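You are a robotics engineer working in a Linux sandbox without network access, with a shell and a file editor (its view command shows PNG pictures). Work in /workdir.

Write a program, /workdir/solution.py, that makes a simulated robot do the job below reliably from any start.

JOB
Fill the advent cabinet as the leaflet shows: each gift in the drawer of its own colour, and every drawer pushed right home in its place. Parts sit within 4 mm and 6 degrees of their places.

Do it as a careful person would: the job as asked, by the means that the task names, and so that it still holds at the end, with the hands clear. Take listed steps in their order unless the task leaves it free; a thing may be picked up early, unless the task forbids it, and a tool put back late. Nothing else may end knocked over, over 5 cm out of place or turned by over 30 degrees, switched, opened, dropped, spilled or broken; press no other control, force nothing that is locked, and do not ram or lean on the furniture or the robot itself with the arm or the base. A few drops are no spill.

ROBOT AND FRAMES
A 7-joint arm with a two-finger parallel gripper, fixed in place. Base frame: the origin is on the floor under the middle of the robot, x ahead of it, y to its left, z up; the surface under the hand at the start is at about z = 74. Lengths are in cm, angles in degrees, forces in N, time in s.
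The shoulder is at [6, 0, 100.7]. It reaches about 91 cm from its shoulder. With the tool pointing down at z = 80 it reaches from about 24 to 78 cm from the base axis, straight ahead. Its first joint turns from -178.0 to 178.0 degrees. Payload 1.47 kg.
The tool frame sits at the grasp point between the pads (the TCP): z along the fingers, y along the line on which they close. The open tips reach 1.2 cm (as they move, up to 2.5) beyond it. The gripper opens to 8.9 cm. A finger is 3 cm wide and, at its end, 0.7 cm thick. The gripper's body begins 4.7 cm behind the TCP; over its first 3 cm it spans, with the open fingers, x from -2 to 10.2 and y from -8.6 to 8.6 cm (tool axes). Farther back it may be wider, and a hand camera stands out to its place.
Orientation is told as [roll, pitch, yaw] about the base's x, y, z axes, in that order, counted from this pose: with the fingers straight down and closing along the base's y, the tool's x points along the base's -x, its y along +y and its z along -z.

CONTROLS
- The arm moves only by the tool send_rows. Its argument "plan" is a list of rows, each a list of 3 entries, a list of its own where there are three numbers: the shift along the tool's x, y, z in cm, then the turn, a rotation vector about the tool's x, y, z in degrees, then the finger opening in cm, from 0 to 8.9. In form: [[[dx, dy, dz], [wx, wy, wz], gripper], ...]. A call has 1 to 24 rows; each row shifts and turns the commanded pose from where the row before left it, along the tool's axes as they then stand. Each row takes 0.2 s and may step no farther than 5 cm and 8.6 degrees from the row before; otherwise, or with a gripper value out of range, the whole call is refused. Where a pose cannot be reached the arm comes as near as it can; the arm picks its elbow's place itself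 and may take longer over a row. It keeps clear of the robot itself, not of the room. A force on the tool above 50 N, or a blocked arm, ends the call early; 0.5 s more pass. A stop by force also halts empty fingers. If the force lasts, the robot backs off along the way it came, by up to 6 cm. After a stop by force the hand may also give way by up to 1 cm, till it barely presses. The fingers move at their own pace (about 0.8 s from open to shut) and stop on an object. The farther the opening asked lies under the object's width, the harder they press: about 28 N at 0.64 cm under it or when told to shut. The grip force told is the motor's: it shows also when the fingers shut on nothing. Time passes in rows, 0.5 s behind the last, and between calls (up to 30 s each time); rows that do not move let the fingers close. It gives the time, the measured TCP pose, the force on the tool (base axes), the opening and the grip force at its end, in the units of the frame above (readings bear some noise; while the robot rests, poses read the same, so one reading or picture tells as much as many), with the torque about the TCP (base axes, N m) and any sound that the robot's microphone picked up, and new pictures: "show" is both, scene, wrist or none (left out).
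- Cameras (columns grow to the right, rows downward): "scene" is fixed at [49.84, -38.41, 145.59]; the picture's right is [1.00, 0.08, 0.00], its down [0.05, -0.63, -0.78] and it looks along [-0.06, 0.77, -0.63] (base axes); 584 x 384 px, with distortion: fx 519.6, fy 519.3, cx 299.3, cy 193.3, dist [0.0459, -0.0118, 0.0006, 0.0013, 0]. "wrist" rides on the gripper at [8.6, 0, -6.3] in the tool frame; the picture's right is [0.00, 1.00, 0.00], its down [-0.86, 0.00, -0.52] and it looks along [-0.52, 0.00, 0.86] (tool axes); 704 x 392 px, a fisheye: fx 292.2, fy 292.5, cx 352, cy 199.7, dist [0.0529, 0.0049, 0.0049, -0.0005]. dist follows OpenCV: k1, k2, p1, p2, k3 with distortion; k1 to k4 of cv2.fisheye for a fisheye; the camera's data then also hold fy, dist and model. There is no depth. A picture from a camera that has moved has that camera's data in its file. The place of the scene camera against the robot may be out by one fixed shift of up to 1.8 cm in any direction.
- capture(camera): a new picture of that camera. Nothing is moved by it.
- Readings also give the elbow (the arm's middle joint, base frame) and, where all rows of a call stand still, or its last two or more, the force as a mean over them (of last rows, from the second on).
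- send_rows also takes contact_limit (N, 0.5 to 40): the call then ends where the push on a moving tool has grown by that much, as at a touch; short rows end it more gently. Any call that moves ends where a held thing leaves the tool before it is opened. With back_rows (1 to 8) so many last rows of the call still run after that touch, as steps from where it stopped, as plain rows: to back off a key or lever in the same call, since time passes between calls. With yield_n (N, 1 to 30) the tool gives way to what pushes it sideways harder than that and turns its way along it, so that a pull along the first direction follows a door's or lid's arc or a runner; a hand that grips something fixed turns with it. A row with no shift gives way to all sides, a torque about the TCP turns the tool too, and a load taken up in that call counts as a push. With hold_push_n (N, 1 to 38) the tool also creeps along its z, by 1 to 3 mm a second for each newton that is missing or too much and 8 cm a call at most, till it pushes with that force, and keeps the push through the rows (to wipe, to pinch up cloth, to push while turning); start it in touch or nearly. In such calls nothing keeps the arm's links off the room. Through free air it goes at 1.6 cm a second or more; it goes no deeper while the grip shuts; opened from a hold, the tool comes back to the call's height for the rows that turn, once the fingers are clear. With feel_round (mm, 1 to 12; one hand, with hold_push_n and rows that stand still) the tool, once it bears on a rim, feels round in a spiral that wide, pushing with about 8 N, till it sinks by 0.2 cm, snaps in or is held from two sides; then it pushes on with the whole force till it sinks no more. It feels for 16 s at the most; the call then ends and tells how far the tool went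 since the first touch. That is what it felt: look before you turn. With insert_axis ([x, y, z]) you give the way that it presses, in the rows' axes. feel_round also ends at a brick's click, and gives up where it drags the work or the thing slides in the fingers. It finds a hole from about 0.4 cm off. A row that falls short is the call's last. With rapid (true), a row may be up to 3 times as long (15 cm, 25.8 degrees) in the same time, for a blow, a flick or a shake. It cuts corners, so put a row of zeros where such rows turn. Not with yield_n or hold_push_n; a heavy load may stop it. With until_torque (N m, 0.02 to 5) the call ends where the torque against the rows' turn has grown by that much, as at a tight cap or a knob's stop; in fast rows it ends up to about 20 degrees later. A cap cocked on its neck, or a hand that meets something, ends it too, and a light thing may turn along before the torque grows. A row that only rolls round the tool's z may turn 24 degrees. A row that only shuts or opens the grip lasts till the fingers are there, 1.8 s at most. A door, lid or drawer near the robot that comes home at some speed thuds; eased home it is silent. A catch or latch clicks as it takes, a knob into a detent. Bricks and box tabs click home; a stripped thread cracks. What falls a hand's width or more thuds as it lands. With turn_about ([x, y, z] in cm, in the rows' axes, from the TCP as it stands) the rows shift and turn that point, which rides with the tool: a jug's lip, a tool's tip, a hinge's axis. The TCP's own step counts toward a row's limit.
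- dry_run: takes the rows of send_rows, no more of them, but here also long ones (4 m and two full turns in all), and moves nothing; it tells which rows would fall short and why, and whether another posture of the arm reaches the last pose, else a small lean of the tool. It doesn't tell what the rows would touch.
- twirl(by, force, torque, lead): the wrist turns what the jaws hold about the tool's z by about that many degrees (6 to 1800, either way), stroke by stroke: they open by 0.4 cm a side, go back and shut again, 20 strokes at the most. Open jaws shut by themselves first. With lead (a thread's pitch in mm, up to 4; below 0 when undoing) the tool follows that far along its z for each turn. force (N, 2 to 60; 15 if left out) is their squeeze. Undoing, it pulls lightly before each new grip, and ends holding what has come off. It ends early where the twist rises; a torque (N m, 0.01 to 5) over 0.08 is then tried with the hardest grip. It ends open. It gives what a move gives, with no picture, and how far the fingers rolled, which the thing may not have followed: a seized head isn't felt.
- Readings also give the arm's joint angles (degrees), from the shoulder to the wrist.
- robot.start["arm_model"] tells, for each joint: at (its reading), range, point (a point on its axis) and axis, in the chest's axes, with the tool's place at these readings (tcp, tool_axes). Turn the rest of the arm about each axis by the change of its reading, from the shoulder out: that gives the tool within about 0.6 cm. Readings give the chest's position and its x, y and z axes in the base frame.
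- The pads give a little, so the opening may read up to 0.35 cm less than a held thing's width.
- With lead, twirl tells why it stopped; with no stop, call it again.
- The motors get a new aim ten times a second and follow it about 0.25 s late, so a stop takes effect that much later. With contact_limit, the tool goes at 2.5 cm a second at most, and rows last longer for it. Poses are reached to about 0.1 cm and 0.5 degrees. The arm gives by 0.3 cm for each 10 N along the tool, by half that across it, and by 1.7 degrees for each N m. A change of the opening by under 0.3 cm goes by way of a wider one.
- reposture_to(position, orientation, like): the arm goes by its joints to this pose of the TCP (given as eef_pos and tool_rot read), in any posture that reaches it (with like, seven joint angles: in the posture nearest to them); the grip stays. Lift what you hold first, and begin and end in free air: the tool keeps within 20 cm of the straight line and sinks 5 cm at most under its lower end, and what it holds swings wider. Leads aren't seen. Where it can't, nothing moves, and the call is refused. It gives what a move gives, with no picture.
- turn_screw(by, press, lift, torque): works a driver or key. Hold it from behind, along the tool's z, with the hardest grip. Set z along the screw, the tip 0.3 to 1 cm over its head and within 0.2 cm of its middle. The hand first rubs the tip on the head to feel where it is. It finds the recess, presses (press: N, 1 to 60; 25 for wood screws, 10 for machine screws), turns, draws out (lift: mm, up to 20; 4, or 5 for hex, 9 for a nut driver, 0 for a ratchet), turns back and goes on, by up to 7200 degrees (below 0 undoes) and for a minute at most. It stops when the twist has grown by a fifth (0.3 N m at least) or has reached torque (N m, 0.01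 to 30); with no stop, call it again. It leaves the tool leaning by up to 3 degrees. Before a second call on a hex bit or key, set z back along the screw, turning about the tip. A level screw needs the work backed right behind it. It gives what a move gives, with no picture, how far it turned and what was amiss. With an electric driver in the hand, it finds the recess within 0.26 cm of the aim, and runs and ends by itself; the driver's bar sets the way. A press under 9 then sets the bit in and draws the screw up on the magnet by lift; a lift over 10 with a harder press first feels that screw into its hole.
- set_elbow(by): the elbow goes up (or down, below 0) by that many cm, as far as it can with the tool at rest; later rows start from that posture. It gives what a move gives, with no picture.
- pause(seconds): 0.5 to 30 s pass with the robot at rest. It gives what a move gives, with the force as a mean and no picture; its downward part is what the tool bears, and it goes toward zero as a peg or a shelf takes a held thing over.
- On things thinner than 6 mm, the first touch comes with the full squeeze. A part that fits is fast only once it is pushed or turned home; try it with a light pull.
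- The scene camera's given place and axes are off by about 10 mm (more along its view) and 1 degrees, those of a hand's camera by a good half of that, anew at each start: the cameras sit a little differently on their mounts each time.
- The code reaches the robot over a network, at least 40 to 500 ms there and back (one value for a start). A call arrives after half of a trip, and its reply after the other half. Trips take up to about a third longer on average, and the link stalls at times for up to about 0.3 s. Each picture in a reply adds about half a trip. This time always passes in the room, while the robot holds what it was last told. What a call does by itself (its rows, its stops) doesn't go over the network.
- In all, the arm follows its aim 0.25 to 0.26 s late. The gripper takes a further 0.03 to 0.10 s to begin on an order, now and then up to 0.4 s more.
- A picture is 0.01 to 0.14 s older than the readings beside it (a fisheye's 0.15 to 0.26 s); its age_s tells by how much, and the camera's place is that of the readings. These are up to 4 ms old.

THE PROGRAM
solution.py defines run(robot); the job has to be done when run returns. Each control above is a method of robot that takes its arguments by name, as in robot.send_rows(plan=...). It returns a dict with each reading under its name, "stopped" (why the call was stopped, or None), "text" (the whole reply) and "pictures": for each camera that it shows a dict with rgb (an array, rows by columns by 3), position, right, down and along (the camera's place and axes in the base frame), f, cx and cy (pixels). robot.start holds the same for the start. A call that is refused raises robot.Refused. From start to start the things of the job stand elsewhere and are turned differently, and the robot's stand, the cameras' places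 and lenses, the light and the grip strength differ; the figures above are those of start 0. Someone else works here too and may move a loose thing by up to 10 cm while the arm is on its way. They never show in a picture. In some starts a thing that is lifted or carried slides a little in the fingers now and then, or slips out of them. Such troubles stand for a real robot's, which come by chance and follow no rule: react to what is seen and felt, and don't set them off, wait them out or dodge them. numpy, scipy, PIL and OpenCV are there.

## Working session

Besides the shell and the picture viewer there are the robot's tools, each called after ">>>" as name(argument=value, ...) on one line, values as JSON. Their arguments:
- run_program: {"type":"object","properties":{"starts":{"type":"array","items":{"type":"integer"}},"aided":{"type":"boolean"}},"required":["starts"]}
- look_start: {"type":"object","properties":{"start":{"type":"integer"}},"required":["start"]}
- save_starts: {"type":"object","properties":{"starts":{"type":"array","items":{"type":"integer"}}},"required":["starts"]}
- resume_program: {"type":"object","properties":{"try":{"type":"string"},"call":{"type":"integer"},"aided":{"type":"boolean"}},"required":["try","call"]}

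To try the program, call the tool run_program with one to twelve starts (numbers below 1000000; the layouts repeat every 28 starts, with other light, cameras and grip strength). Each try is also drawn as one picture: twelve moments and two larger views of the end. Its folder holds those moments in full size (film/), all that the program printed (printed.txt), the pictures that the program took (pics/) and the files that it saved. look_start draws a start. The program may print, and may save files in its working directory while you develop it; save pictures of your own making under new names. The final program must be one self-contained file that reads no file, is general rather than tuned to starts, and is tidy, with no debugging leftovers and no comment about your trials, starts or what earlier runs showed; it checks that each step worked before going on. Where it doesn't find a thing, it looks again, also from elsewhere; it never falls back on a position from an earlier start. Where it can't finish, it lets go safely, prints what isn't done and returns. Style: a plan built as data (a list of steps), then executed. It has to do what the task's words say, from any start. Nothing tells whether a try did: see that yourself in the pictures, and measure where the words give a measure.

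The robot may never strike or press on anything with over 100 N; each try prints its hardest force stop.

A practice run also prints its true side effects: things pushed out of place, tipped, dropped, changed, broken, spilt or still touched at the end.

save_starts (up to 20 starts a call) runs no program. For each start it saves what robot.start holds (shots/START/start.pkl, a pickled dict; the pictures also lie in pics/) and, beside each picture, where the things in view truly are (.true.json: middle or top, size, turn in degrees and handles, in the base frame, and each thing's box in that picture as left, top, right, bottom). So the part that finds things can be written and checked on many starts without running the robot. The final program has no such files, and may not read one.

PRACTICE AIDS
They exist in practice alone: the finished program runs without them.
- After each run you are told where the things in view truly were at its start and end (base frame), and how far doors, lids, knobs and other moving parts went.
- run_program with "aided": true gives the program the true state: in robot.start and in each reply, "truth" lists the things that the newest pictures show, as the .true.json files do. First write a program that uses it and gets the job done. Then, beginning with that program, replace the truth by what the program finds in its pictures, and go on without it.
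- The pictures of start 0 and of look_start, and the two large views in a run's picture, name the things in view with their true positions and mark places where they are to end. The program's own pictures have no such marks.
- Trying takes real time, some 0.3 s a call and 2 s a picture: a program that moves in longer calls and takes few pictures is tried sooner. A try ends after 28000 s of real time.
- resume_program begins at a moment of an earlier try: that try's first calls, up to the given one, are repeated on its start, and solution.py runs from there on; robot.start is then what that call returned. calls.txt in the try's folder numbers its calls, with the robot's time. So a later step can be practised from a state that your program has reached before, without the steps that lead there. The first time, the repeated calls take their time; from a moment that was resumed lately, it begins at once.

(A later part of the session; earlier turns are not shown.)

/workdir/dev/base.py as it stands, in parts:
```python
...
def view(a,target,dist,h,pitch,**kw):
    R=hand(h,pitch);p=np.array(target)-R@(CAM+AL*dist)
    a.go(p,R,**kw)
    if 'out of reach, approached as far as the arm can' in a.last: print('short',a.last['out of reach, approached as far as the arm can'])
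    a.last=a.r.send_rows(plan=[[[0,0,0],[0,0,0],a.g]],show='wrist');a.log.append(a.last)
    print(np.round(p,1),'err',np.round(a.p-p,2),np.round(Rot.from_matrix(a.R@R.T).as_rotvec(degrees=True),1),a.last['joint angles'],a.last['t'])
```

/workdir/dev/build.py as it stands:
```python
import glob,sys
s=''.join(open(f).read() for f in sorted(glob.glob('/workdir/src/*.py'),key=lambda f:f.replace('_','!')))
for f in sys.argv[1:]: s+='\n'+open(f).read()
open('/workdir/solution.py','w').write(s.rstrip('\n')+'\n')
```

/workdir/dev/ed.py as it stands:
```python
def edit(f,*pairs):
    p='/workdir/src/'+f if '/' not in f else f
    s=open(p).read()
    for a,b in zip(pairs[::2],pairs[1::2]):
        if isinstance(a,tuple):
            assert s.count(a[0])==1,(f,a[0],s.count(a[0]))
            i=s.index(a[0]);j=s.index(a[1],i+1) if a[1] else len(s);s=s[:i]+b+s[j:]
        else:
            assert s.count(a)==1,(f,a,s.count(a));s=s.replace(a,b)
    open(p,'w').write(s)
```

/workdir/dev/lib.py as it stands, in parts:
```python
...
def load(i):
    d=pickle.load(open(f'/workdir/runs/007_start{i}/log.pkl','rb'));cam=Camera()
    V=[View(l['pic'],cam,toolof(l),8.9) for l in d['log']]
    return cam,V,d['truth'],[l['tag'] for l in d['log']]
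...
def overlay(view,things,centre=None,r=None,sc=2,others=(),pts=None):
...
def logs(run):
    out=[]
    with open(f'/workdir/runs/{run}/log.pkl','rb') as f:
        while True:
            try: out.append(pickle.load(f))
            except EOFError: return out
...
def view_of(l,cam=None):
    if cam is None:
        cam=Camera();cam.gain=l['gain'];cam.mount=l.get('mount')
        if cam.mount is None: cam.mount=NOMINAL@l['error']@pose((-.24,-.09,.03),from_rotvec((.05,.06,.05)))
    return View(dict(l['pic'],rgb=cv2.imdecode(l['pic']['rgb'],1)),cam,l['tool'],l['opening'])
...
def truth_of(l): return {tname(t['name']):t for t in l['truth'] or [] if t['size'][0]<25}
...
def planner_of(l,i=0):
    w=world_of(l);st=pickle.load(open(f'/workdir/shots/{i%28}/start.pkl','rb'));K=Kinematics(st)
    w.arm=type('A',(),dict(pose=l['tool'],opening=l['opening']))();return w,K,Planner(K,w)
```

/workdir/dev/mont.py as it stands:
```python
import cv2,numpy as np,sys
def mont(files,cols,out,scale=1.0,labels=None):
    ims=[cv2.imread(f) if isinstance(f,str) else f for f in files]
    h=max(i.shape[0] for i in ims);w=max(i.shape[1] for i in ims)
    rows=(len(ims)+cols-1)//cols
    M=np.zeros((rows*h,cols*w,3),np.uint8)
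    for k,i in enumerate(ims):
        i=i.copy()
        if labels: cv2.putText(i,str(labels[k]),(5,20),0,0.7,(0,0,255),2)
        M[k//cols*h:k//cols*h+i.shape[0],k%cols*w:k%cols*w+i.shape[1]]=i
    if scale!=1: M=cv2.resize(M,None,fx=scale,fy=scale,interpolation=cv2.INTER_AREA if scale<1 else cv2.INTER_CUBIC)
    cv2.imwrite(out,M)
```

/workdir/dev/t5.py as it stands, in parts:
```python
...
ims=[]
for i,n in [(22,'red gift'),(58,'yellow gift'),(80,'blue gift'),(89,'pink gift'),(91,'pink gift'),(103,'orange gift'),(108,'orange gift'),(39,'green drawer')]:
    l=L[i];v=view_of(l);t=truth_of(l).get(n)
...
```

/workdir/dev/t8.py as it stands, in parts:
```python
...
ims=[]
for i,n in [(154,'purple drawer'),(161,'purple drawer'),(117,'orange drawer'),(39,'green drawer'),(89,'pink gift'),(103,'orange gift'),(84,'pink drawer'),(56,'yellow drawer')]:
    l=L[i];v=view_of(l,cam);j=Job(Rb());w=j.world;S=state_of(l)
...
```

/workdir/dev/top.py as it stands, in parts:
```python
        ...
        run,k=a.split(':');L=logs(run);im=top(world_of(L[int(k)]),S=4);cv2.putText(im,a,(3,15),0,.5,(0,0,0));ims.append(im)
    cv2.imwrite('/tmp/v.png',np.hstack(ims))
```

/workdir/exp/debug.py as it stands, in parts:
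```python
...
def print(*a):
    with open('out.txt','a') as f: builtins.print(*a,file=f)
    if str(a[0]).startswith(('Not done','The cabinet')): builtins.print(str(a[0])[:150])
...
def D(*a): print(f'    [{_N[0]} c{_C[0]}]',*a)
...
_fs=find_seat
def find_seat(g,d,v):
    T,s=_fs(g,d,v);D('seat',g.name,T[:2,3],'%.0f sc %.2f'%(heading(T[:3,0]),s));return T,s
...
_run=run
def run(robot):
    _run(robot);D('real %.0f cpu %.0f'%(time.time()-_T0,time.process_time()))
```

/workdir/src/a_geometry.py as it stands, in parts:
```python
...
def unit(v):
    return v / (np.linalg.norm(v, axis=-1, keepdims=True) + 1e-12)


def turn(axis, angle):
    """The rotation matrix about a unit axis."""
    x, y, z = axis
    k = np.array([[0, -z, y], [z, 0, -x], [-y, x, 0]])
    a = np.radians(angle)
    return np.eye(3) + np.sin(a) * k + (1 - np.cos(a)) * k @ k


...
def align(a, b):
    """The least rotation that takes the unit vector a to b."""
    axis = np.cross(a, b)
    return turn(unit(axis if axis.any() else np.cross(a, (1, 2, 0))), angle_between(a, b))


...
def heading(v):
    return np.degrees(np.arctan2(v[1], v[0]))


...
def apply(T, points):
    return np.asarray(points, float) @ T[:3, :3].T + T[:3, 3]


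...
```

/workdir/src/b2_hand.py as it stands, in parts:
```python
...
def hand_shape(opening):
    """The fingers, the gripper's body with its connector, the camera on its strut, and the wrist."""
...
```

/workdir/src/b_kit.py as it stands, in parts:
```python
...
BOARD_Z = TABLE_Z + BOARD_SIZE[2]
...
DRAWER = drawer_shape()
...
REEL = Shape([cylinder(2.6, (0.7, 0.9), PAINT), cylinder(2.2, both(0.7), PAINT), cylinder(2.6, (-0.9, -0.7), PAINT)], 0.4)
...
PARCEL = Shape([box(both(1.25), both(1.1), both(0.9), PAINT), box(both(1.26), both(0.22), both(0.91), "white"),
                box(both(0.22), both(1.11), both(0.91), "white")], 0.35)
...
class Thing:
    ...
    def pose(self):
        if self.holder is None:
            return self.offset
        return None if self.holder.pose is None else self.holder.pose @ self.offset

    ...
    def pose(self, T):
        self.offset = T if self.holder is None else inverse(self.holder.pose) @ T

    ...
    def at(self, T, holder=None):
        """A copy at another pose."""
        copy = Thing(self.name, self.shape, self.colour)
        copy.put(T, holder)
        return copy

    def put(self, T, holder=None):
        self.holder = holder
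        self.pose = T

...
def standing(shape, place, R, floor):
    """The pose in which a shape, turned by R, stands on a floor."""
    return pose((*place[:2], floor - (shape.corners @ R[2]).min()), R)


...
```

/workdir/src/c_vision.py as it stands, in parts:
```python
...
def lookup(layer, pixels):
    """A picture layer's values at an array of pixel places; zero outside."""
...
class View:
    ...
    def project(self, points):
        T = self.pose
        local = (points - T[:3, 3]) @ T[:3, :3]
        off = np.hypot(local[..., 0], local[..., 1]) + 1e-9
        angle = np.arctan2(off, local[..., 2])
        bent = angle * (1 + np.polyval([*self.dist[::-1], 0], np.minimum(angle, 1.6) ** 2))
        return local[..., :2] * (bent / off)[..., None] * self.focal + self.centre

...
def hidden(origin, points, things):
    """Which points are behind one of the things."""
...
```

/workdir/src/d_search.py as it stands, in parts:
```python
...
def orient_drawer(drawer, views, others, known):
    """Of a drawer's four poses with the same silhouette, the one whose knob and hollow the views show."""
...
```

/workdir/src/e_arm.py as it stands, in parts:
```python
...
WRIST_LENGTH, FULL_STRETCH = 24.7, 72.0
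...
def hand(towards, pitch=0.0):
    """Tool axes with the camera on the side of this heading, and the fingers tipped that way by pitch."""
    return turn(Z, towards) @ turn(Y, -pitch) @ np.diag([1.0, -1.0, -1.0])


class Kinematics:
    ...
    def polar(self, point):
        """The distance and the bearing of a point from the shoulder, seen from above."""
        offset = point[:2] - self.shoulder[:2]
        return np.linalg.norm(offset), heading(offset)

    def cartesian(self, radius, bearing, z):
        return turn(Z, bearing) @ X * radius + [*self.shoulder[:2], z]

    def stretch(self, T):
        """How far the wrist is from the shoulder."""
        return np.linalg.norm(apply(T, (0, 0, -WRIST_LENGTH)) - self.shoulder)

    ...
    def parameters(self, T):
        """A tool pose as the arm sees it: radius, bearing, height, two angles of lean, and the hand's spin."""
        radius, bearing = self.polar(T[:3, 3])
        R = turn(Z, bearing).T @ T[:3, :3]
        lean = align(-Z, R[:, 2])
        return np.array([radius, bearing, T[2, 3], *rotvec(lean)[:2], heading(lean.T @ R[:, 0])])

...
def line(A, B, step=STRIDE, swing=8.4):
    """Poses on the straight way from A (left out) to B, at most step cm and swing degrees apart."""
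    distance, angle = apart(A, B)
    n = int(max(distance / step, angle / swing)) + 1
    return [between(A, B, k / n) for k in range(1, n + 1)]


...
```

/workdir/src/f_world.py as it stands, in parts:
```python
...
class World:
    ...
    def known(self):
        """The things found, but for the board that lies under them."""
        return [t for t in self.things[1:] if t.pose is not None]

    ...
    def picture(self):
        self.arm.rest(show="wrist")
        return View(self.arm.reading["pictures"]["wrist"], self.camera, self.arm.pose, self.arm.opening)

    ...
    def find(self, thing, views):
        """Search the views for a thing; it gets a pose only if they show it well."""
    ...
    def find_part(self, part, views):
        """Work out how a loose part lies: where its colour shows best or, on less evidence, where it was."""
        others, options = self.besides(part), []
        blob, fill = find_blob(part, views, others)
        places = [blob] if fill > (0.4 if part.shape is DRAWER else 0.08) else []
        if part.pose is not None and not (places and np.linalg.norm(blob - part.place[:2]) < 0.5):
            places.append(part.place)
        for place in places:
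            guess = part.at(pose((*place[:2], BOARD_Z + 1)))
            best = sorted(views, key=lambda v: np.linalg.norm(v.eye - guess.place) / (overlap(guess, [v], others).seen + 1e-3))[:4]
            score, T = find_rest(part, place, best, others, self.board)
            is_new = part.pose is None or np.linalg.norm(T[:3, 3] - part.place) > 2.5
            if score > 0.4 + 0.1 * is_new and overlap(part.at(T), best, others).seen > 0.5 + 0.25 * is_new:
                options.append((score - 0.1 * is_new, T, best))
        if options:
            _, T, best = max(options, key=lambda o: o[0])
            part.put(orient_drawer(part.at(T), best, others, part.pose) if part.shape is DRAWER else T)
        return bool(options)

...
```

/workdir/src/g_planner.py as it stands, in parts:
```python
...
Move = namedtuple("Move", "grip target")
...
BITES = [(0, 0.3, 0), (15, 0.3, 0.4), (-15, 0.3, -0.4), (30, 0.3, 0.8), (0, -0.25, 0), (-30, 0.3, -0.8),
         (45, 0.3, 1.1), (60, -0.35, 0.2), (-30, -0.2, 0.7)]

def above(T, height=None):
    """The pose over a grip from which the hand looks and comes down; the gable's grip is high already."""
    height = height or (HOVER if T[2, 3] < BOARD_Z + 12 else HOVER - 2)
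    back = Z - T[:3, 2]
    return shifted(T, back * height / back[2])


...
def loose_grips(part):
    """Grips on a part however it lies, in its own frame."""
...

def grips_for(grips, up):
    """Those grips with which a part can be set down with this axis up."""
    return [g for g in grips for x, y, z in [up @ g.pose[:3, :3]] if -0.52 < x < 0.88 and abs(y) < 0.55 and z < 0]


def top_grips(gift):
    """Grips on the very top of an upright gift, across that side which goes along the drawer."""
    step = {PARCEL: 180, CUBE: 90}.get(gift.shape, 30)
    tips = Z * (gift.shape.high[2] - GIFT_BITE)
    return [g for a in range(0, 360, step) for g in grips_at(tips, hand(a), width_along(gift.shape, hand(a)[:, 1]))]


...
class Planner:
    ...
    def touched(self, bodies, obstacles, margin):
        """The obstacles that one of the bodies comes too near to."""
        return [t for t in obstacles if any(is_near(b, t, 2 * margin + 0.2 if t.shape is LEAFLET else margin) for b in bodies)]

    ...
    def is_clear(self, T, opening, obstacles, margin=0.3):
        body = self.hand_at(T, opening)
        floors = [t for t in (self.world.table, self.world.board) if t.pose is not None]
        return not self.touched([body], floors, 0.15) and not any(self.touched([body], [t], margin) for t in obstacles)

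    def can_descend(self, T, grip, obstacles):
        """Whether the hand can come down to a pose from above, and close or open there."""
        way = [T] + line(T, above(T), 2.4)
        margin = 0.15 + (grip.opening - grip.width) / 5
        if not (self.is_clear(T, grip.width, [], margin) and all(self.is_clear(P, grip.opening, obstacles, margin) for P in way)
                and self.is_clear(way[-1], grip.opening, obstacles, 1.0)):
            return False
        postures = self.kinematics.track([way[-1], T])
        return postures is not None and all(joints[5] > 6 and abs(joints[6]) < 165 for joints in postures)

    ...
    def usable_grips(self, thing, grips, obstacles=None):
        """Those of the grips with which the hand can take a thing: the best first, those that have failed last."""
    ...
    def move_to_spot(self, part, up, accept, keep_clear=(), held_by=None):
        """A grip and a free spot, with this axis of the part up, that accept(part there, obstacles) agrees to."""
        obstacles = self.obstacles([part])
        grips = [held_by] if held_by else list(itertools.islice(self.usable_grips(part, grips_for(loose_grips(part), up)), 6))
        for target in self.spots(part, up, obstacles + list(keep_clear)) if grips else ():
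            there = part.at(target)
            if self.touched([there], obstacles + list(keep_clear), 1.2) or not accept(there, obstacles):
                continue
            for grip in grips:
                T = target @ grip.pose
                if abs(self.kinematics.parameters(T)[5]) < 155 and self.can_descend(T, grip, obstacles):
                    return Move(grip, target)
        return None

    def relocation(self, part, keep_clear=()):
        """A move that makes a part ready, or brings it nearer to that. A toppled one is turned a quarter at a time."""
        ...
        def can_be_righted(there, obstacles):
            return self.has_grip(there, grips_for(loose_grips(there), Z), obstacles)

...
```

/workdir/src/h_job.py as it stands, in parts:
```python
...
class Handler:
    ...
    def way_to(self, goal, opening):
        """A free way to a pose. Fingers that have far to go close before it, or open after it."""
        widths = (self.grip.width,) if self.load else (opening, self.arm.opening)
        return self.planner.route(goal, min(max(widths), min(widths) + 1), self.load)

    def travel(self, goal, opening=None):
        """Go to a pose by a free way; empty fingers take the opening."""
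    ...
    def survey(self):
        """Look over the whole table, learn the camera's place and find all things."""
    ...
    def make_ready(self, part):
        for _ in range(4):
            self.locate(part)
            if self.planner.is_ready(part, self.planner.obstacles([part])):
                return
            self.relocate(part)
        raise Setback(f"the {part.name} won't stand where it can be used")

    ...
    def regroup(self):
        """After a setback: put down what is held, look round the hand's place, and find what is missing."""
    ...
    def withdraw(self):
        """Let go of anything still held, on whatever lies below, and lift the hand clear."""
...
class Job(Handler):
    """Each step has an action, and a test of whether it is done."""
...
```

```bash
cd /workdir/dev; python - <<'E'
from lib import *
ims=[]
for run,name,n in (('019_start12','orange gift',12),('019_start13','red gift',6)):
    L=logs(run);c=[]
    for k,l in enumerate(L):
        t=truth_of(l).get(name)
        if t and 60<(t.get('tilt') or 0)<120:
            v=view_of(l);d=np.linalg.norm(v.eye-t['centre']);u=v.project(np.array(t['centre']))
            if lookup(v.clear,u[None])[0]>.5: c.append((d,k,v,t))
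    for d,k,v,t in sorted(c,key=lambda o:o[0])[:n]:
        r=int(600/d);im=cv2.resize(overlay(v,[],t['centre'],r,4),(200,200));cv2.putText(im,'%d d%.0f az%.0f'%(k,d,heading(v.eye-t['centre'])),(3,15),0,.5,(255,255,255));ims.append(im)
mont(ims,6,'/tmp/v.png')
E
```

```text
(no output)
```

View /tmp/v.png

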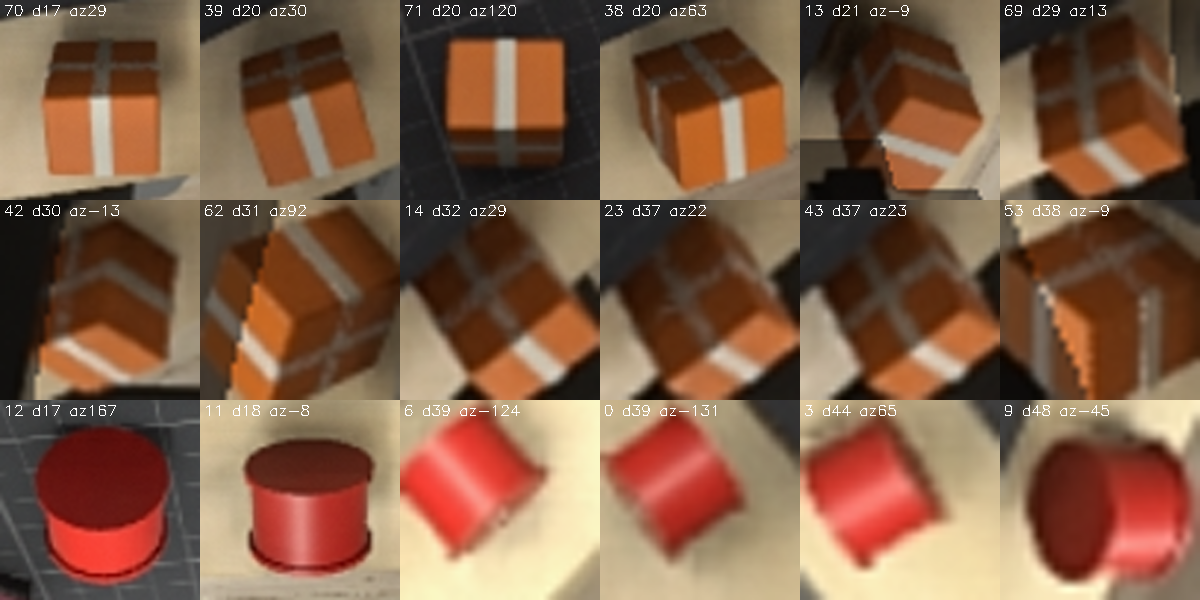

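```bash
cd /workdir/dev; python - <<'E'
from lib import *
ims=[];L=logs('019_start12')
for k in (70,39,38,13,69,62,71,72):
    l=L[k];t=truth_of(l).get('orange gift');v=view_of(l);d=np.linalg.norm(v.eye-t['centre']);P=l['state']['orange gift'][0]
    r=int(600/d);im=cv2.resize(overlay(v,[],t['centre'],r,4),(300,300));im=(255*(im/255.)**.6).astype(np.uint8)
    cv2.putText(im,'%d model z.view %.2f'%(k,P[:3,2]@unit(v.eye-P[:3,3])),(3,15),0,.5,(255,255,255));ims.append(im);print(k,t)
mont(ims,4,'/tmp/v.png')
E
```

```text
70 {'name': 'orange tiny parcel', 'centre': [33.0, 12.9, 75.2], 'size': [2.5, 2.2, 1.8], 'yaw': -144.0, 'tilt': 90, 'foot_top_z': [74.0, 76.5]}
39 {'name': 'orange tiny parcel', 'centre': [33.0, 12.9, 75.2], 'size': [2.5, 2.2, 1.8], 'yaw': -144.0, 'tilt': 90, 'foot_top_z': [74.0, 76.5]}
38 {'name': 'orange tiny parcel', 'centre': [33.0, 12.9, 75.2], 'size': [2.5, 2.2, 1.8], 'yaw': -144.0, 'tilt': 90, 'foot_top_z': [74.0, 76.5]}
13 {'name': 'orange tiny parcel', 'centre': [33.0, 12.9, 75.2], 'size': [2.5, 2.2, 1.8], 'yaw': -144.0, 'tilt': 90, 'foot_top_z': [74.0, 76.5]}
69 {'name': 'orange tiny parcel', 'centre': [33.0, 12.9, 75.2], 'size': [2.5, 2.2, 1.8], 'yaw': -144.0, 'tilt': 90, 'foot_top_z': [74.0, 76.5]}
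62 {'name': 'orange tiny parcel', 'centre': [33.0, 12.9, 75.2], 'size': [2.5, 2.2, 1.8], 'yaw': -144.0, 'tilt': 90, 'foot_top_z': [74.0, 76.5]}
71 {'name': 'orange tiny parcel', 'centre': [48.4, 19.6, 76.1], 'size': [2.5, 2.2, 1.8], 'yaw': -153.0, 'tilt': 90, 'foot_top_z': [74.9, 77.4]}
72 {'name': 'orange tiny parcel', 'centre': [48.3, 19.7, 75.8], 'size': [2.5, 2.2, 1.8], 'yaw': 75.0, 'tilt': 0, 'foot_top_z': [74.9, 76.7]}
```

View /tmp/v.png

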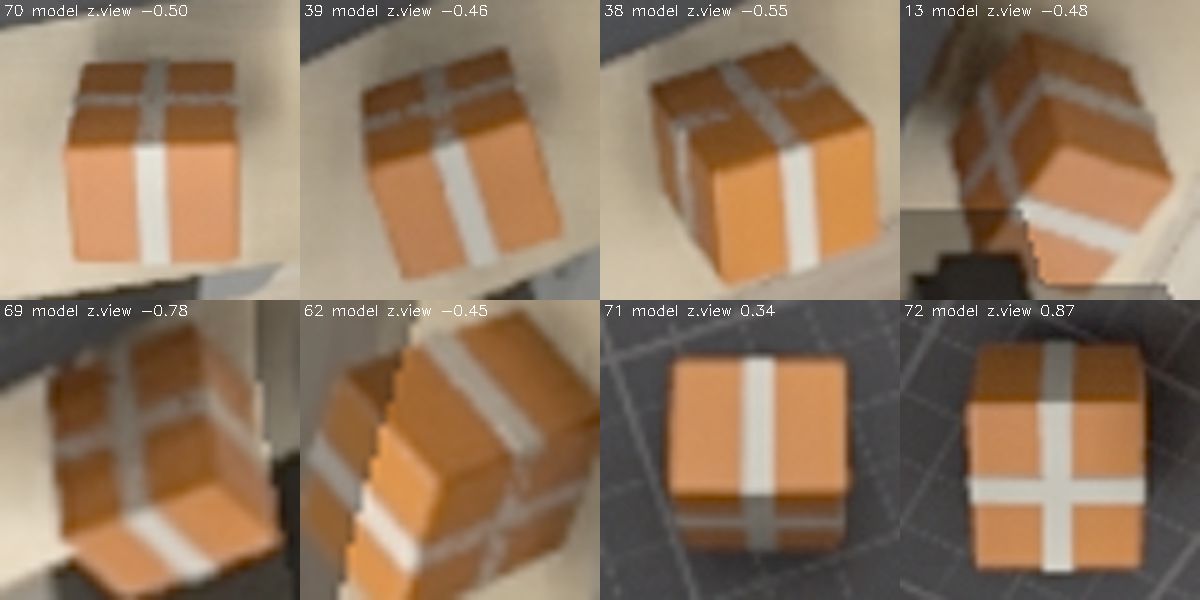

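```bash
cd /workdir/dev; python - <<'E'
from ed import edit
edit('d_search.py','def find_seat(','''def top_mark(shape, face, view):
    """How surely a view shows a reel's or a parcel's face to be its top, from -1 to 1."""
    return 0


def orient_gift(gift, views, others, known):
    """Of a reel's or a parcel's two poses with the same silhouette, the one whose top has the mark."""
    poses = [gift.pose, gift.pose @ pose(R=turn(X, 180))]

    def score(T):
        face = T @ pose(Z * gift.shape.high[2])
        corners = apply(face, 0.7 * np.array([X, Y, -X, -Y]))
        marks = [top_mark(gift.shape, face, view) for view in views
                 if lookup(view.clear, view.project(corners)).min() > 0.9 and not hidden(view.eye, corners, others).any()]
        return sum(marks) + 0.05 * T[2, 2] + (0 if known is None else 0.1 * T[:3, 2] @ known[:3, 2])

    return max(poses, key=score)


def find_seat(''')
edit('f_world.py','''            part.put(orient_drawer(part.at(T), best, others, part.pose) if part.shape is DRAWER else T)
''','''            orient = {DRAWER: orient_drawer, REEL: orient_gift, PARCEL: orient_gift}.get(part.shape)
            part.put(orient(part.at(T), best, others, part.pose) if orient else T)
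''')
open('/workdir/exp/flip.py','w').write('''
def run(robot):
    j=Job(robot);w=j.world;j.survey()
    for c in ('blue','orange','red'):
        g=w.gifts[c]
        try:
            if g.tilt<45: g.put(g.pose@pose(R=turn(X,180)))
            j.make_ready(g);D('flipped',c)
            for a,p,h in ((0,0,7),(60,0,7),(-60,0,7),(-110,0,7),(20,25,7),(0,15,12)):
                P=above(pose(g.place+Z*2,hand(j.kinematics.polar(g.place)[1]+a,p)),h)
                if j.way_to(P,4.2): j.travel(P,4.2);w.find(g,[w.picture()])
        except Setback as e:
            print('  setback',c,e);j.regroup()
    j.withdraw()
''')
E
python build.py ../exp/debug.py ../exp/flip.py
```

```text
(no output)
```

>>> run_program(starts=[30,33,36], aided=true)

```text
start 30: the program ran to its end; ended at 345 s after 68 calls; force stops 0; side effects: none; picture: runs/020_start30/film.png
truly, at the start (base frame, cm): advent cabinet middle [40.6, 50.5, 83.5], turned -45.0 degrees; red drawer middle [24.5, 59.1, 76.7], turned -45.0 degrees; red ribbon reel middle [21.1, 41.4, 75.8], turned 29.0 degrees; green drawer middle [38.7, 25.9, 76.7], turned 127.0 degrees; green ink cube middle [51.3, 52.2, 74.9], turned -145.0 degrees; yellow drawer middle [61.1, 25.7, 76.5], turned 91.0 degrees; yellow glitter pot middle [30.3, 44.5, 75.9], turned 72.0 degrees; blue drawer middle [7.5, 55.9, 76.7], turned 80.0 degrees; blue tiny parcel middle [35.1, 32.5, 75.8], turned -160.0 degrees; pink drawer middle [44.1, 17.9, 76.7], turned 179.0 degrees; pink ink cube middle [15.0, 39.1, 75.3], turned 46.0 degrees; teal drawer middle [18.3, 65.3, 76.7], turned -45.0 degrees; teal glitter pot middle [15.5, 71.1, 75.0], turned 5.0 degrees; orange drawer middle [18.2, 49.1, 76.7], turned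 56.0 degrees; orange tiny parcel middle [39.7, 34.6, 75.8], turned 50.0 degrees; purple drawer middle [54.1, 35.7, 76.7], turned 134.0 degrees
truly, at the end (base frame, cm): advent cabinet middle [40.6, 50.5, 83.5], turned -45.0 degrees; red drawer middle [24.5, 59.1, 76.7], turned -45.0 degrees; red ribbon reel middle [21.1, 41.4, 75.8], turned 29.0 degrees; green drawer middle [38.7, 25.9, 76.7], turned 127.0 degrees; green ink cube middle [51.3, 52.2, 74.9], turned -145.0 degrees; yellow drawer middle [41.7, 33.8, 76.7], turned 35.0 degrees; yellow glitter pot middle [30.3, 44.5, 75.9], turned 72.0 degrees; blue drawer middle [7.5, 55.9, 76.7], turned 80.0 degrees; blue tiny parcel middle [35.1, 32.5, 75.8], turned -160.0 degrees; pink drawer middle [44.1, 17.9, 76.7], turned 179.0 degrees; pink ink cube middle [15.0, 39.1, 75.3], turned 46.0 degrees; teal drawer middle [18.3, 65.3, 76.7], turned -45.0 degrees; teal glitter pot middle [15.5, 71.1, 75.0], turned 5.0 degrees; orange drawer middle [18.2, 49.1, 76.7], turned 56.0 degrees; orange tiny parcel middle [49.1, 25.9, 75.8], turned -59.0 degrees; purple drawer middle [54.1, 35.7, 76.7], turned 134.0 degrees

start 33: the program ran to its end; ended at 201 s after 35 calls; force stops 0; side effects: none; picture: runs/020_start33/film.png
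truly, at the start (base frame, cm): advent cabinet middle [43.7, 57.9, 83.3], turned 39.0 degrees; red drawer middle [30.9, 60.9, 76.7], turned 121.0 degrees; red ribbon reel middle [23.2, 63.8, 75.8], turned -54.0 degrees; green drawer middle [47.5, 26.6, 76.7], turned 76.0 degrees; green ink cube middle [40.2, 42.6, 75.8], turned 141.0 degrees; yellow drawer middle [63.2, 30.0, 76.7], turned 4.0 degrees; yellow glitter pot middle [47.2, 41.4, 75.9], turned -60.0 degrees; blue drawer middle [8.3, 57.8, 76.4], turned 97.0 degrees; blue tiny parcel middle [57.5, 44.1, 75.8], turned -108.0 degrees; pink drawer middle [50.2, 15.0, 76.7], turned -47.0 degrees; pink ink cube middle [35.9, 34.9, 75.8], turned -123.0 degrees; teal drawer middle [24.4, 79.4, 75.8], turned 69.0 degrees; teal glitter pot middle [29.8, 30.2, 75.0], turned -73.0 degrees; orange drawer middle [19.8, 47.5, 76.7], turned 16.0 degrees; orange tiny parcel middle [72.9, 16.1, 74.9], turned -124.0 degrees; purple drawer middle [53.3, 34.3, 76.7], turned -50.0 degrees
truly, at the end (base frame, cm): advent cabinet middle [43.7, 57.9, 83.3], turned 39.0 degrees; red drawer middle [29.0, 40.7, 76.7], turned 11.0 degrees; red ribbon reel middle [23.2, 63.8, 75.8], turned -54.0 degrees; green drawer middle [47.5, 26.6, 76.7], turned 76.0 degrees; green ink cube middle [40.2, 42.6, 75.8], turned 141.0 degrees; yellow drawer middle [63.2, 30.0, 76.7], turned 4.0 degrees; yellow glitter pot middle [47.2, 41.4, 75.9], turned -60.0 degrees; blue drawer middle [8.3, 57.8, 76.4], turned 97.0 degrees; blue tiny parcel middle [57.5, 44.1, 75.8], turned -108.0 degrees; pink drawer middle [50.2, 15.0, 76.7], turned -47.0 degrees; pink ink cube middle [35.9, 34.9, 75.8], turned -123.0 degrees; teal drawer middle [24.4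, 79.4, 75.8], turned 69.0 degrees; teal glitter pot middle [29.8, 30.2, 75.0], turned -73.0 degrees; orange drawer middle [19.8, 47.5, 76.7], turned 16.0 degrees; orange tiny parcel middle [72.9, 16.1, 74.9], turned -124.0 degrees; purple drawer middle [53.3, 34.3, 76.7], turned -50.0 degrees

start 36: the program ran to its end; ended at 455 s after 81 calls; force stops 0; side effects: none; picture: runs/020_start36/film.png
truly, at the start (base frame, cm): advent cabinet middle [61.8, 44.1, 83.1], turned 76.0 degrees; red drawer middle [37.0, 38.9, 76.7], turned 55.0 degrees; red ribbon reel middle [45.1, 7.8, 74.9], turned 41.0 degrees; green drawer middle [52.3, 11.0, 76.7], turned 136.0 degrees; green ink cube middle [56.4, 19.1, 75.8], turned 36.0 degrees; yellow drawer middle [70.6, 11.2, 76.7], turned 109.0 degrees; yellow glitter pot middle [16.3, 37.2, 75.0], turned -149.0 degrees; blue drawer middle [13.2, 46.4, 75.8], turned 112.0 degrees; blue tiny parcel middle [43.0, 21.0, 75.8], turned -46.0 degrees; pink drawer middle [54.4, 0.6, 76.5], turned 17.0 degrees; pink ink cube middle [43.6, 30.1, 75.8], turned -115.0 degrees; teal drawer middle [36.5, 58.3, 76.7], turned 23.0 degrees; teal glitter pot middle [53.2, 24.7, 75.9], turned 150.0 degrees; orange drawer middle [24.7, 41.5, 76.7], turned -31.0 degrees; orange tiny parcel middle [39.0, 16.0, 75.4], turned 91.0 degrees; purple drawer middle [65.8, 21.0, 76.7], turned -65.0 degrees
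truly, at the end (base frame, cm): advent cabinet middle [61.8, 44.1, 83.1], turned 76.0 degrees; red drawer middle [37.0, 38.9, 76.7], turned 55.0 degrees; red ribbon reel middle [45.1, 7.8, 74.9], turned 41.0 degrees; green drawer middle [59.5, 9.4, 76.7], turned -40.0 degrees; green ink cube middle [56.4, 19.1, 75.8], turned 36.0 degrees; yellow drawer middle [70.6, 11.2, 76.7], turned 109.0 degrees; yellow glitter pot middle [16.3, 37.2, 75.0], turned -149.0 degrees; blue drawer middle [13.2, 46.4, 75.8], turned 112.0 degrees; blue tiny parcel middle [43.0, 21.0, 75.8], turned -46.0 degrees; pink drawer middle [54.4, 0.6, 76.5], turned 17.0 degrees; pink ink cube middle [43.6, 30.1, 75.8], turned -115.0 degrees; teal drawer middle [36.5, 58.3, 76.7], turned 23.0 degrees; teal glitter pot middle [46.7, 41.2, 75.9], turned 97.0 degrees; orange drawer middle [24.7, 41.5, 76.7], turned -31.0 degrees; orange tiny parcel middle [51.6, 24.2, 75.8], turned -153.0 degrees; purple drawer middle [65.8, 21.0, 76.7], turned -65.0 degrees
```

```bash
cd /workdir; for s in 30 33 36; do cut -c1-130 runs/020_start$s/out.txt | grep -v cam | head -14; echo; done
```

```text
    [0 c5] reposture
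    [7 c25] picked orange gift op 2.5 of 2.50 [ 48.  46.  80. -15.  -2.  95.]
    [7 c28] t100 row 11: touch  F [-0.9  0.1  0.1] q  feel_down
    [7 c30] set down [49.18 25.95 75.81]
  setback blue the blue gift can't be gripped as it lies
    [10 c38] find yellow drawer [60.2  25.62 76.63] tilt 14 [0.85 0.32 0.02 2.  ]
    [10 c43] picked yellow drawer op 4.8 of 4.80 [ 60.  25.  81.   9.  -4. -23.]
    [10 c46] t204 row 12: touch  F [-0.4  0.3  0.4] q  feel_down
    [10 c48] set down [28.29 38.17 76.7 ]
  setback orange the orange gift can't be gripped as it lies
    [11 c55] reposture
    [12 c60] picked yellow drawer op 4.81 of 4.80 [ 44.  59.  81.  10. -12.  41.]
    [12 c62] t302 row 12: touch  F [ 0.5  0.8 -0.2] q  feel_down
    [12 c64] set down [41.12 34.47 76.7 ]

  setback blue the blue gift can't be gripped as it lies
  setback orange the orange gift can't be gripped as it lies
    [9 c25] picked red drawer op 4.81 of 4.80 [ 65.  68.  80.  -9. -12. -37.]
    [9 c28] t157 row 12: touch  F [-0.6 -0.6  1.8] q  feel_down
    [9 c30] set down [28.86 41.62 76.7 ]
  setback red the red gift can't be gripped as it lies

    [5 c15] reposture
    [7 c24] picked teal gift op 2.46 of 2.50 [ 53.  28.  80.  -0.   0. -57.]
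    [7 c26] t91 row 12: touch  F [ 0.1 -0.3  0.4] q  feel_down
    [7 c28] set down [46.67 41.42 75.9 ]
  setback blue the blue gift can't be gripped as it lies
    [9 c37] reposture
    [10 c38] find orange gift [38.96 15.92 75.39] tilt 161 [ 0.88 -0.22  0.14  2.  ]
    [10 c42] picked orange gift op 2.51 of 2.50 [ 36.  25.  79.  12.  -5. -24.]
    [10 c44] t223 row 12: touch  F [ 0.7 -0.6 -0.3] q  feel_down
    [10 c46] set down [51.7  24.25 76.29]
    [11 c48] find orange gift [51.65 24.45 75.81] tilt 180 [ 0.86 -0.17  0.07  1.  ]
    [11 c52] picked orange gift op 2.47 of 2.50 [52. 28. 80.  0. -0. 92.]
    [11 c54] t302 row 11: touch  F [ 1.  -0.5  0.4] q  feel_down
    [11 c56] set down [51.7  24.25 75.7 ]
```

```bash
cd /workdir/dev; cat > t20.py <<'E'
from lib import *
l=logs('020_start30')[6];w,K,P=planner_of(l,2)
S=pickle.load(open('../runs/020_start30/survey.pkl','rb'))[0]
for n in ('board','leaflet','cabinet'): w.N[n].put(S[n][0])
for t in w.parts: t.put(None)
for name in ('red gift','blue gift','teal gift','green gift','red drawer'):
  for yaw in (0,50):
    g=w.N[name];g.put(standing(g.shape,K.cartesian(55,30,0),turn(Z,yaw)@turn(X,180),BOARD_Z));out=[]
    for step in range(4):
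        t0=time.process_time();m=P.relocation(g)
        if m is None: out.append('none');break
        a,b=(K.parameters(T@m.grip.pose) for T in (g.pose,m.target));pit=[np.degrees(np.arcsin((T@m.grip.pose)[2,0])) for T in (g.pose,m.target)]
        g.put(m.target);out.append('tilt %.0f pitch %.0f>%.0f %.0fs'%(g.tilt,*pit,time.process_time()-t0))
        if g.tilt<1: break
    print(name,yaw,out);g.put(None)
for name in ('red gift','blue gift','teal gift','green gift'):
    g=w.N[name];g.put(standing(g.shape,K.cartesian(55,30,0),turn(X,180),BOARD_Z));G=loose_grips(g)
    for side in (Y,X):
        a=grips_for(G,side);b=[x for x in a if P.is_clear(g.pose@x.pose,x.width,[]) and P.is_clear(g.pose@x.pose,x.opening,[])];c=list(P.usable_grips(g,b))
        T=standing(g.shape,g.place,align(side,Z),BOARD_Z);d=[x for x in b if P.is_clear(T@x.pose,x.width,[])]
        print(name,side,len(a),len(b),len(c),len(d),sorted({round(np.degrees(np.arcsin((g.pose@x.pose)[2,0]))) for x in b}))
    g.put(None)
E
OMP_NUM_THREADS=1 timeout 550 python t20.py
```

```text
(no output)
```

```bash
cd /workdir/dev; sed -i 's/^for name in (.red gift.,.blue gift.,.teal gift.,.green gift.,.red drawer.):/for name in sys.argv[1:]:/' t20.py; OMP_NUM_THREADS=1 timeout 200 python -u t20.py
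```

```text
red gift [0. 1. 0.] 30 18 18 0 [-30, -15, 0]
red gift [1. 0. 0.] 26 14 14 0 [-30, -15, 0]
blue gift [0. 1. 0.] 6 2 2 0 [-30]
blue gift [1. 0. 0.] 6 2 2 0 [-30]
teal gift [0. 1. 0.] 30 18 18 0 [-30, -15, 0]
teal gift [1. 0. 0.] 26 14 14 0 [-30, -15, 0]
green gift [0. 1. 0.] 6 2 2 0 [-30]
green gift [1. 0. 0.] 6 2 2 0 [-30]
```

```bash
cd /workdir/dev; python - <<'E'
from ed import edit
edit('g_planner.py',"(60, -0.35, 0.2), (-30, -0.2, 0.7)]","(60, -0.35, 0.25), (-30, -0.35, 0.25)]",
('def grips_for(','def top_grips('),'''def grips_for(part, up):
    """Those grips on a loose part with which it can be set down with this axis up."""
    floor = (part.shape.corners @ up).min()
    return [g for g in loose_grips(part) for x, y, z in [up @ g.pose[:3, :3]] if -0.52 < x < 0.88 and abs(y) < 0.55 and z < 0
            and (apply(g.pose, hand_shape(round(g.width, 1)).corners) @ up).min() > floor + 0.15]


''',
"grips_for(loose_grips(part), up)","grips_for(part, up)","grips_for(loose_grips(there), Z)","grips_for(there, Z)",
('''            there = part.at(target)
            if self.touched([there], obstacles''','''        return None

    def relocation'''),'''            there = part.at(target)
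            if not self.touched([there], obstacles + list(keep_clear), 1.2):
                grip = next((g for g in grips if self.can_descend(target @ g.pose, g, obstacles)), None)
                if grip and accept(there, obstacles):
                    return Move(grip, target)
''',
'''        way = [T] + line(T, above(T), 2.4)
''','''        if abs(self.kinematics.parameters(T)[5]) > 170 or self.kinematics.stretch(above(T)) > FULL_STRETCH:
            return False
        way = [T] + line(T, above(T), 2.4)
''')
E
sed -i '/^for name in (.red gift.,.blue gift.,.teal gift.,.green gift.):/,$d' t20.py;  OMP_NUM_THREADS=1 timeout 400 python -u t20.py 'red gift' 'blue gift' 'teal gift' 'green gift' 'red drawer'
```

```text
red gift 0 ['tilt 90 pitch -30>60 2s', 'tilt 0 pitch 60>-30 0s']
red gift 50 ['tilt 90 pitch -30>60 2s', 'tilt 0 pitch 60>-30 0s']
blue gift 0 ['tilt 90 pitch -30>60 1s', 'tilt 0 pitch 60>-30 0s']
blue gift 50 ['tilt 90 pitch -30>60 1s', 'tilt 0 pitch 60>-30 0s']
teal gift 0 ['tilt 90 pitch -30>60 1s', 'tilt 0 pitch 60>-30 0s']
teal gift 50 ['tilt 90 pitch -30>60 2s', 'tilt 0 pitch 60>-30 0s']
green gift 0 ['tilt 90 pitch -30>60 1s', 'tilt 0 pitch 60>-30 0s']
green gift 50 ['tilt 90 pitch -30>60 1s', 'tilt 0 pitch 60>-30 0s']
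red drawer 0 ['tilt 90 pitch 60>-30 0s', 'tilt 0 pitch 60>-30 0s']
red drawer 50 ['tilt 90 pitch 60>-30 0s', 'tilt 0 pitch 60>-30 0s']
```

```bash
cd /workdir/dev; python build.py ../exp/debug.py ../exp/flip.py
```

```text
(no output)
```

>>> run_program(starts=[30,33,36], aided=true)

```text
start 30: the program ran to its end; ended at 267 s after 69 calls; force stops 0; side effects: none; picture: runs/021_start30/film.png
truly, at the start (base frame, cm): advent cabinet middle [40.6, 50.5, 83.5], turned -45.0 degrees; red drawer middle [24.5, 59.1, 76.7], turned -45.0 degrees; red ribbon reel middle [21.1, 41.4, 75.8], turned 29.0 degrees; green drawer middle [38.7, 25.9, 76.7], turned 127.0 degrees; green ink cube middle [51.3, 52.2, 74.9], turned -145.0 degrees; yellow drawer middle [61.1, 25.7, 76.5], turned 91.0 degrees; yellow glitter pot middle [30.3, 44.5, 75.9], turned 72.0 degrees; blue drawer middle [7.5, 55.9, 76.7], turned 80.0 degrees; blue tiny parcel middle [35.1, 32.5, 75.8], turned -160.0 degrees; pink drawer middle [44.1, 17.9, 76.7], turned 179.0 degrees; pink ink cube middle [15.0, 39.1, 75.3], turned 46.0 degrees; teal drawer middle [18.3, 65.3, 76.7], turned -45.0 degrees; teal glitter pot middle [15.5, 71.1, 75.0], turned 5.0 degrees; orange drawer middle [18.2, 49.1, 76.7], turned 56.0 degrees; orange tiny parcel middle [39.7, 34.6, 75.8], turned 50.0 degrees; purple drawer middle [54.1, 35.7, 76.7], turned 134.0 degrees
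truly, at the end (base frame, cm): advent cabinet middle [40.6, 50.5, 83.5], turned -45.0 degrees; red drawer middle [24.5, 59.1, 76.7], turned -45.0 degrees; red ribbon reel middle [21.1, 41.4, 75.8], turned 29.0 degrees; green drawer middle [38.7, 25.9, 76.7], turned 127.0 degrees; green ink cube middle [51.3, 52.2, 74.9], turned -145.0 degrees; yellow drawer middle [41.7, 33.7, 76.7], turned 35.0 degrees; yellow glitter pot middle [30.3, 44.5, 75.9], turned 72.0 degrees; blue drawer middle [7.5, 55.9, 76.7], turned 80.0 degrees; blue tiny parcel middle [35.1, 32.5, 75.8], turned -160.0 degrees; pink drawer middle [44.1, 17.9, 76.7], turned 179.0 degrees; pink ink cube middle [15.0, 39.1, 75.3], turned 46.0 degrees; teal drawer middle [18.3, 65.3, 76.7], turned -45.0 degrees; teal glitter pot middle [15.5, 71.1, 75.0], turned 5.0 degrees; orange drawer middle [18.2, 49.1, 76.7], turned 56.0 degrees; orange tiny parcel middle [49.1, 26.0, 75.8], turned -59.0 degrees; purple drawer middle [54.1, 35.7, 76.7], turned 134.0 degrees

start 33: the program ran to its end; ended at 277 s after 92 calls; force stops 0; side effects: none; picture: runs/021_start33/film.png
truly, at the start (base frame, cm): advent cabinet middle [43.7, 57.9, 83.3], turned 39.0 degrees; red drawer middle [30.9, 60.9, 76.7], turned 121.0 degrees; red ribbon reel middle [23.2, 63.8, 75.8], turned -54.0 degrees; green drawer middle [47.5, 26.6, 76.7], turned 76.0 degrees; green ink cube middle [40.2, 42.6, 75.8], turned 141.0 degrees; yellow drawer middle [63.2, 30.0, 76.7], turned 4.0 degrees; yellow glitter pot middle [47.2, 41.4, 75.9], turned -60.0 degrees; blue drawer middle [8.3, 57.8, 76.4], turned 97.0 degrees; blue tiny parcel middle [57.5, 44.1, 75.8], turned -108.0 degrees; pink drawer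 middle [50.2, 15.0, 76.7], turned -47.0 degrees; pink ink cube middle [35.9, 34.9, 75.8], turned -123.0 degrees; teal drawer middle [24.4, 79.4, 75.8], turned 69.0 degrees; teal glitter pot middle [29.8, 30.2, 75.0], turned -73.0 degrees; orange drawer middle [19.8, 47.5, 76.7], turned 16.0 degrees; orange tiny parcel middle [72.9, 16.1, 74.9], turned -124.0 degrees; purple drawer middle [53.3, 34.3, 76.7], turned -50.0 degrees
truly, at the end (base frame, cm): advent cabinet middle [43.7, 57.9, 83.3], turned 39.0 degrees; red drawer middle [30.9, 60.9, 76.7], turned 121.0 degrees; red ribbon reel middle [43.1, 34.9, 75.8], turned 35.0 degrees; green drawer middle [47.5, 26.6, 76.7], turned 76.0 degrees; green ink cube middle [40.2, 42.6, 75.8], turned 141.0 degrees; yellow drawer middle [63.2, 30.0, 76.7], turned 4.0 degrees; yellow glitter pot middle [47.2, 41.4, 75.9], turned -60.0 degrees; blue drawer middle [8.3, 57.8, 76.4], turned 97.0 degrees; blue tiny parcel middle [57.5, 44.1, 75.8], turned -108.0 degrees; pink drawer middle [50.2, 15.0, 76.7], turned -47.0 degrees; pink ink cube middle [35.9, 34.9, 75.8], turned -123.0 degrees; teal drawer middle [24.4, 79.4, 75.8], turned 69.0 degrees; teal glitter pot middle [29.8, 30.2, 75.0], turned -73.0 degrees; orange drawer middle [19.8, 47.5, 76.7], turned 16.0 degrees; orange tiny parcel middle [28.2, 42.0, 75.8], turned -167.0 degrees; purple drawer middle [53.3, 34.3, 76.7], turned -50.0 degrees

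start 36: the program ran to its end; ended at 336 s after 115 calls; force stops 0; side effects: none; picture: runs/021_start36/film.png
truly, at the start (base frame, cm): advent cabinet middle [61.8, 44.1, 83.1], turned 76.0 degrees; red drawer middle [37.0, 38.9, 76.7], turned 55.0 degrees; red ribbon reel middle [45.1, 7.8, 74.9], turned 41.0 degrees; green drawer middle [52.3, 11.0, 76.7], turned 136.0 degrees; green ink cube middle [56.4, 19.1, 75.8], turned 36.0 degrees; yellow drawer middle [70.6, 11.2, 76.7], turned 109.0 degrees; yellow glitter pot middle [16.3, 37.2, 75.0], turned -149.0 degrees; blue drawer middle [13.2, 46.4, 75.8], turned 112.0 degrees; blue tiny parcel middle [43.0, 21.0, 75.8], turned -46.0 degrees; pink drawer middle [54.4, 0.6, 76.5], turned 17.0 degrees; pink ink cube middle [43.6, 30.1, 75.8], turned -115.0 degrees; teal drawer middle [36.5, 58.3, 76.7], turned 23.0 degrees; teal glitter pot middle [53.2, 24.7, 75.9], turned 150.0 degrees; orange drawer middle [24.7, 41.5, 76.7], turned -31.0 degrees; orange tiny parcel middle [39.0, 16.0, 75.4], turned 91.0 degrees; purple drawer middle [65.8, 21.0, 76.7], turned -65.0 degrees
truly, at the end (base frame, cm): advent cabinet middle [61.8, 44.1, 83.1], turned 76.0 degrees; red drawer middle [37.0, 38.9, 76.7], turned 55.0 degrees; red ribbon reel middle [40.8, 23.0, 76.2], turned 61.0 degrees; green drawer middle [52.3, 11.0, 76.7], turned 136.0 degrees; green ink cube middle [56.4, 19.1, 75.8], turned 36.0 degrees; yellow drawer middle [70.6, 11.2, 76.7], turned 109.0 degrees; yellow glitter pot middle [16.3, 37.2, 75.0], turned -149.0 degrees; blue drawer middle [13.2, 46.4, 75.8], turned 112.0 degrees; blue tiny parcel middle [46.6, 37.4, 75.8], turned 172.0 degrees; pink drawer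 middle [54.4, 0.6, 76.5], turned 17.0 degrees; pink ink cube middle [43.6, 30.1, 75.8], turned -115.0 degrees; teal drawer middle [36.5, 58.3, 76.7], turned 23.0 degrees; teal glitter pot middle [53.2, 24.7, 75.9], turned 150.0 degrees; orange drawer middle [24.7, 41.5, 76.7], turned -31.0 degrees; orange tiny parcel middle [47.7, 20.4, 75.8], turned -24.0 degrees; purple drawer middle [65.8, 21.0, 76.7], turned -65.0 degrees
```

```bash
cd /workdir; for s in 30 33 36; do cut -c1-130 runs/021_start$s/out.txt | grep -E "setback|flipped|NOT|Trace" | head -14; echo; done; cd dev; python - <<'E'
from lib import *
ims=[]
for s in (30,33,36):
    L=logs(f'021_start{s}')
    for name in ('blue gift','orange gift','red gift'):
        c=[]
        for k,l in enumerate(L):
            t=truth_of(l).get(name)
            if t and (t.get('tilt') or 0)>170:
                v=view_of(l);d=np.linalg.norm(v.eye-t['centre'])
                if d<24 and len(c)<7 and lookup(v.clear,v.project(np.array([t['centre']])))[0]>.5: c.append(cv2.resize(overlay(v,[],t['centre'],int(560/d),4),(140,140)))
        if c and name!='red gift': ims+=c+[c[0]*0]*(7-len(c))
        print(s,name,len(c))
mont(ims,7,'/tmp/v.png')
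E
```

```text
  setback blue the blue gift can't be gripped as it lies
  setback orange the orange gift can't be gripped as it lies
  setback red the red gift can't be gripped as it lies

  setback blue the blue gift can't be gripped as it lies
    [9 c43] flipped orange
    [17 c78] flipped red

    [8 c38] flipped blue
    [17 c76] flipped orange
  setback red the red gift slipped out of the fingers

30 blue gift 0
30 orange gift 0
30 red gift 0
33 blue gift 0
33 orange gift 7
33 red gift 6
36 blue gift 7
36 orange gift 7
36 red gift 0
```

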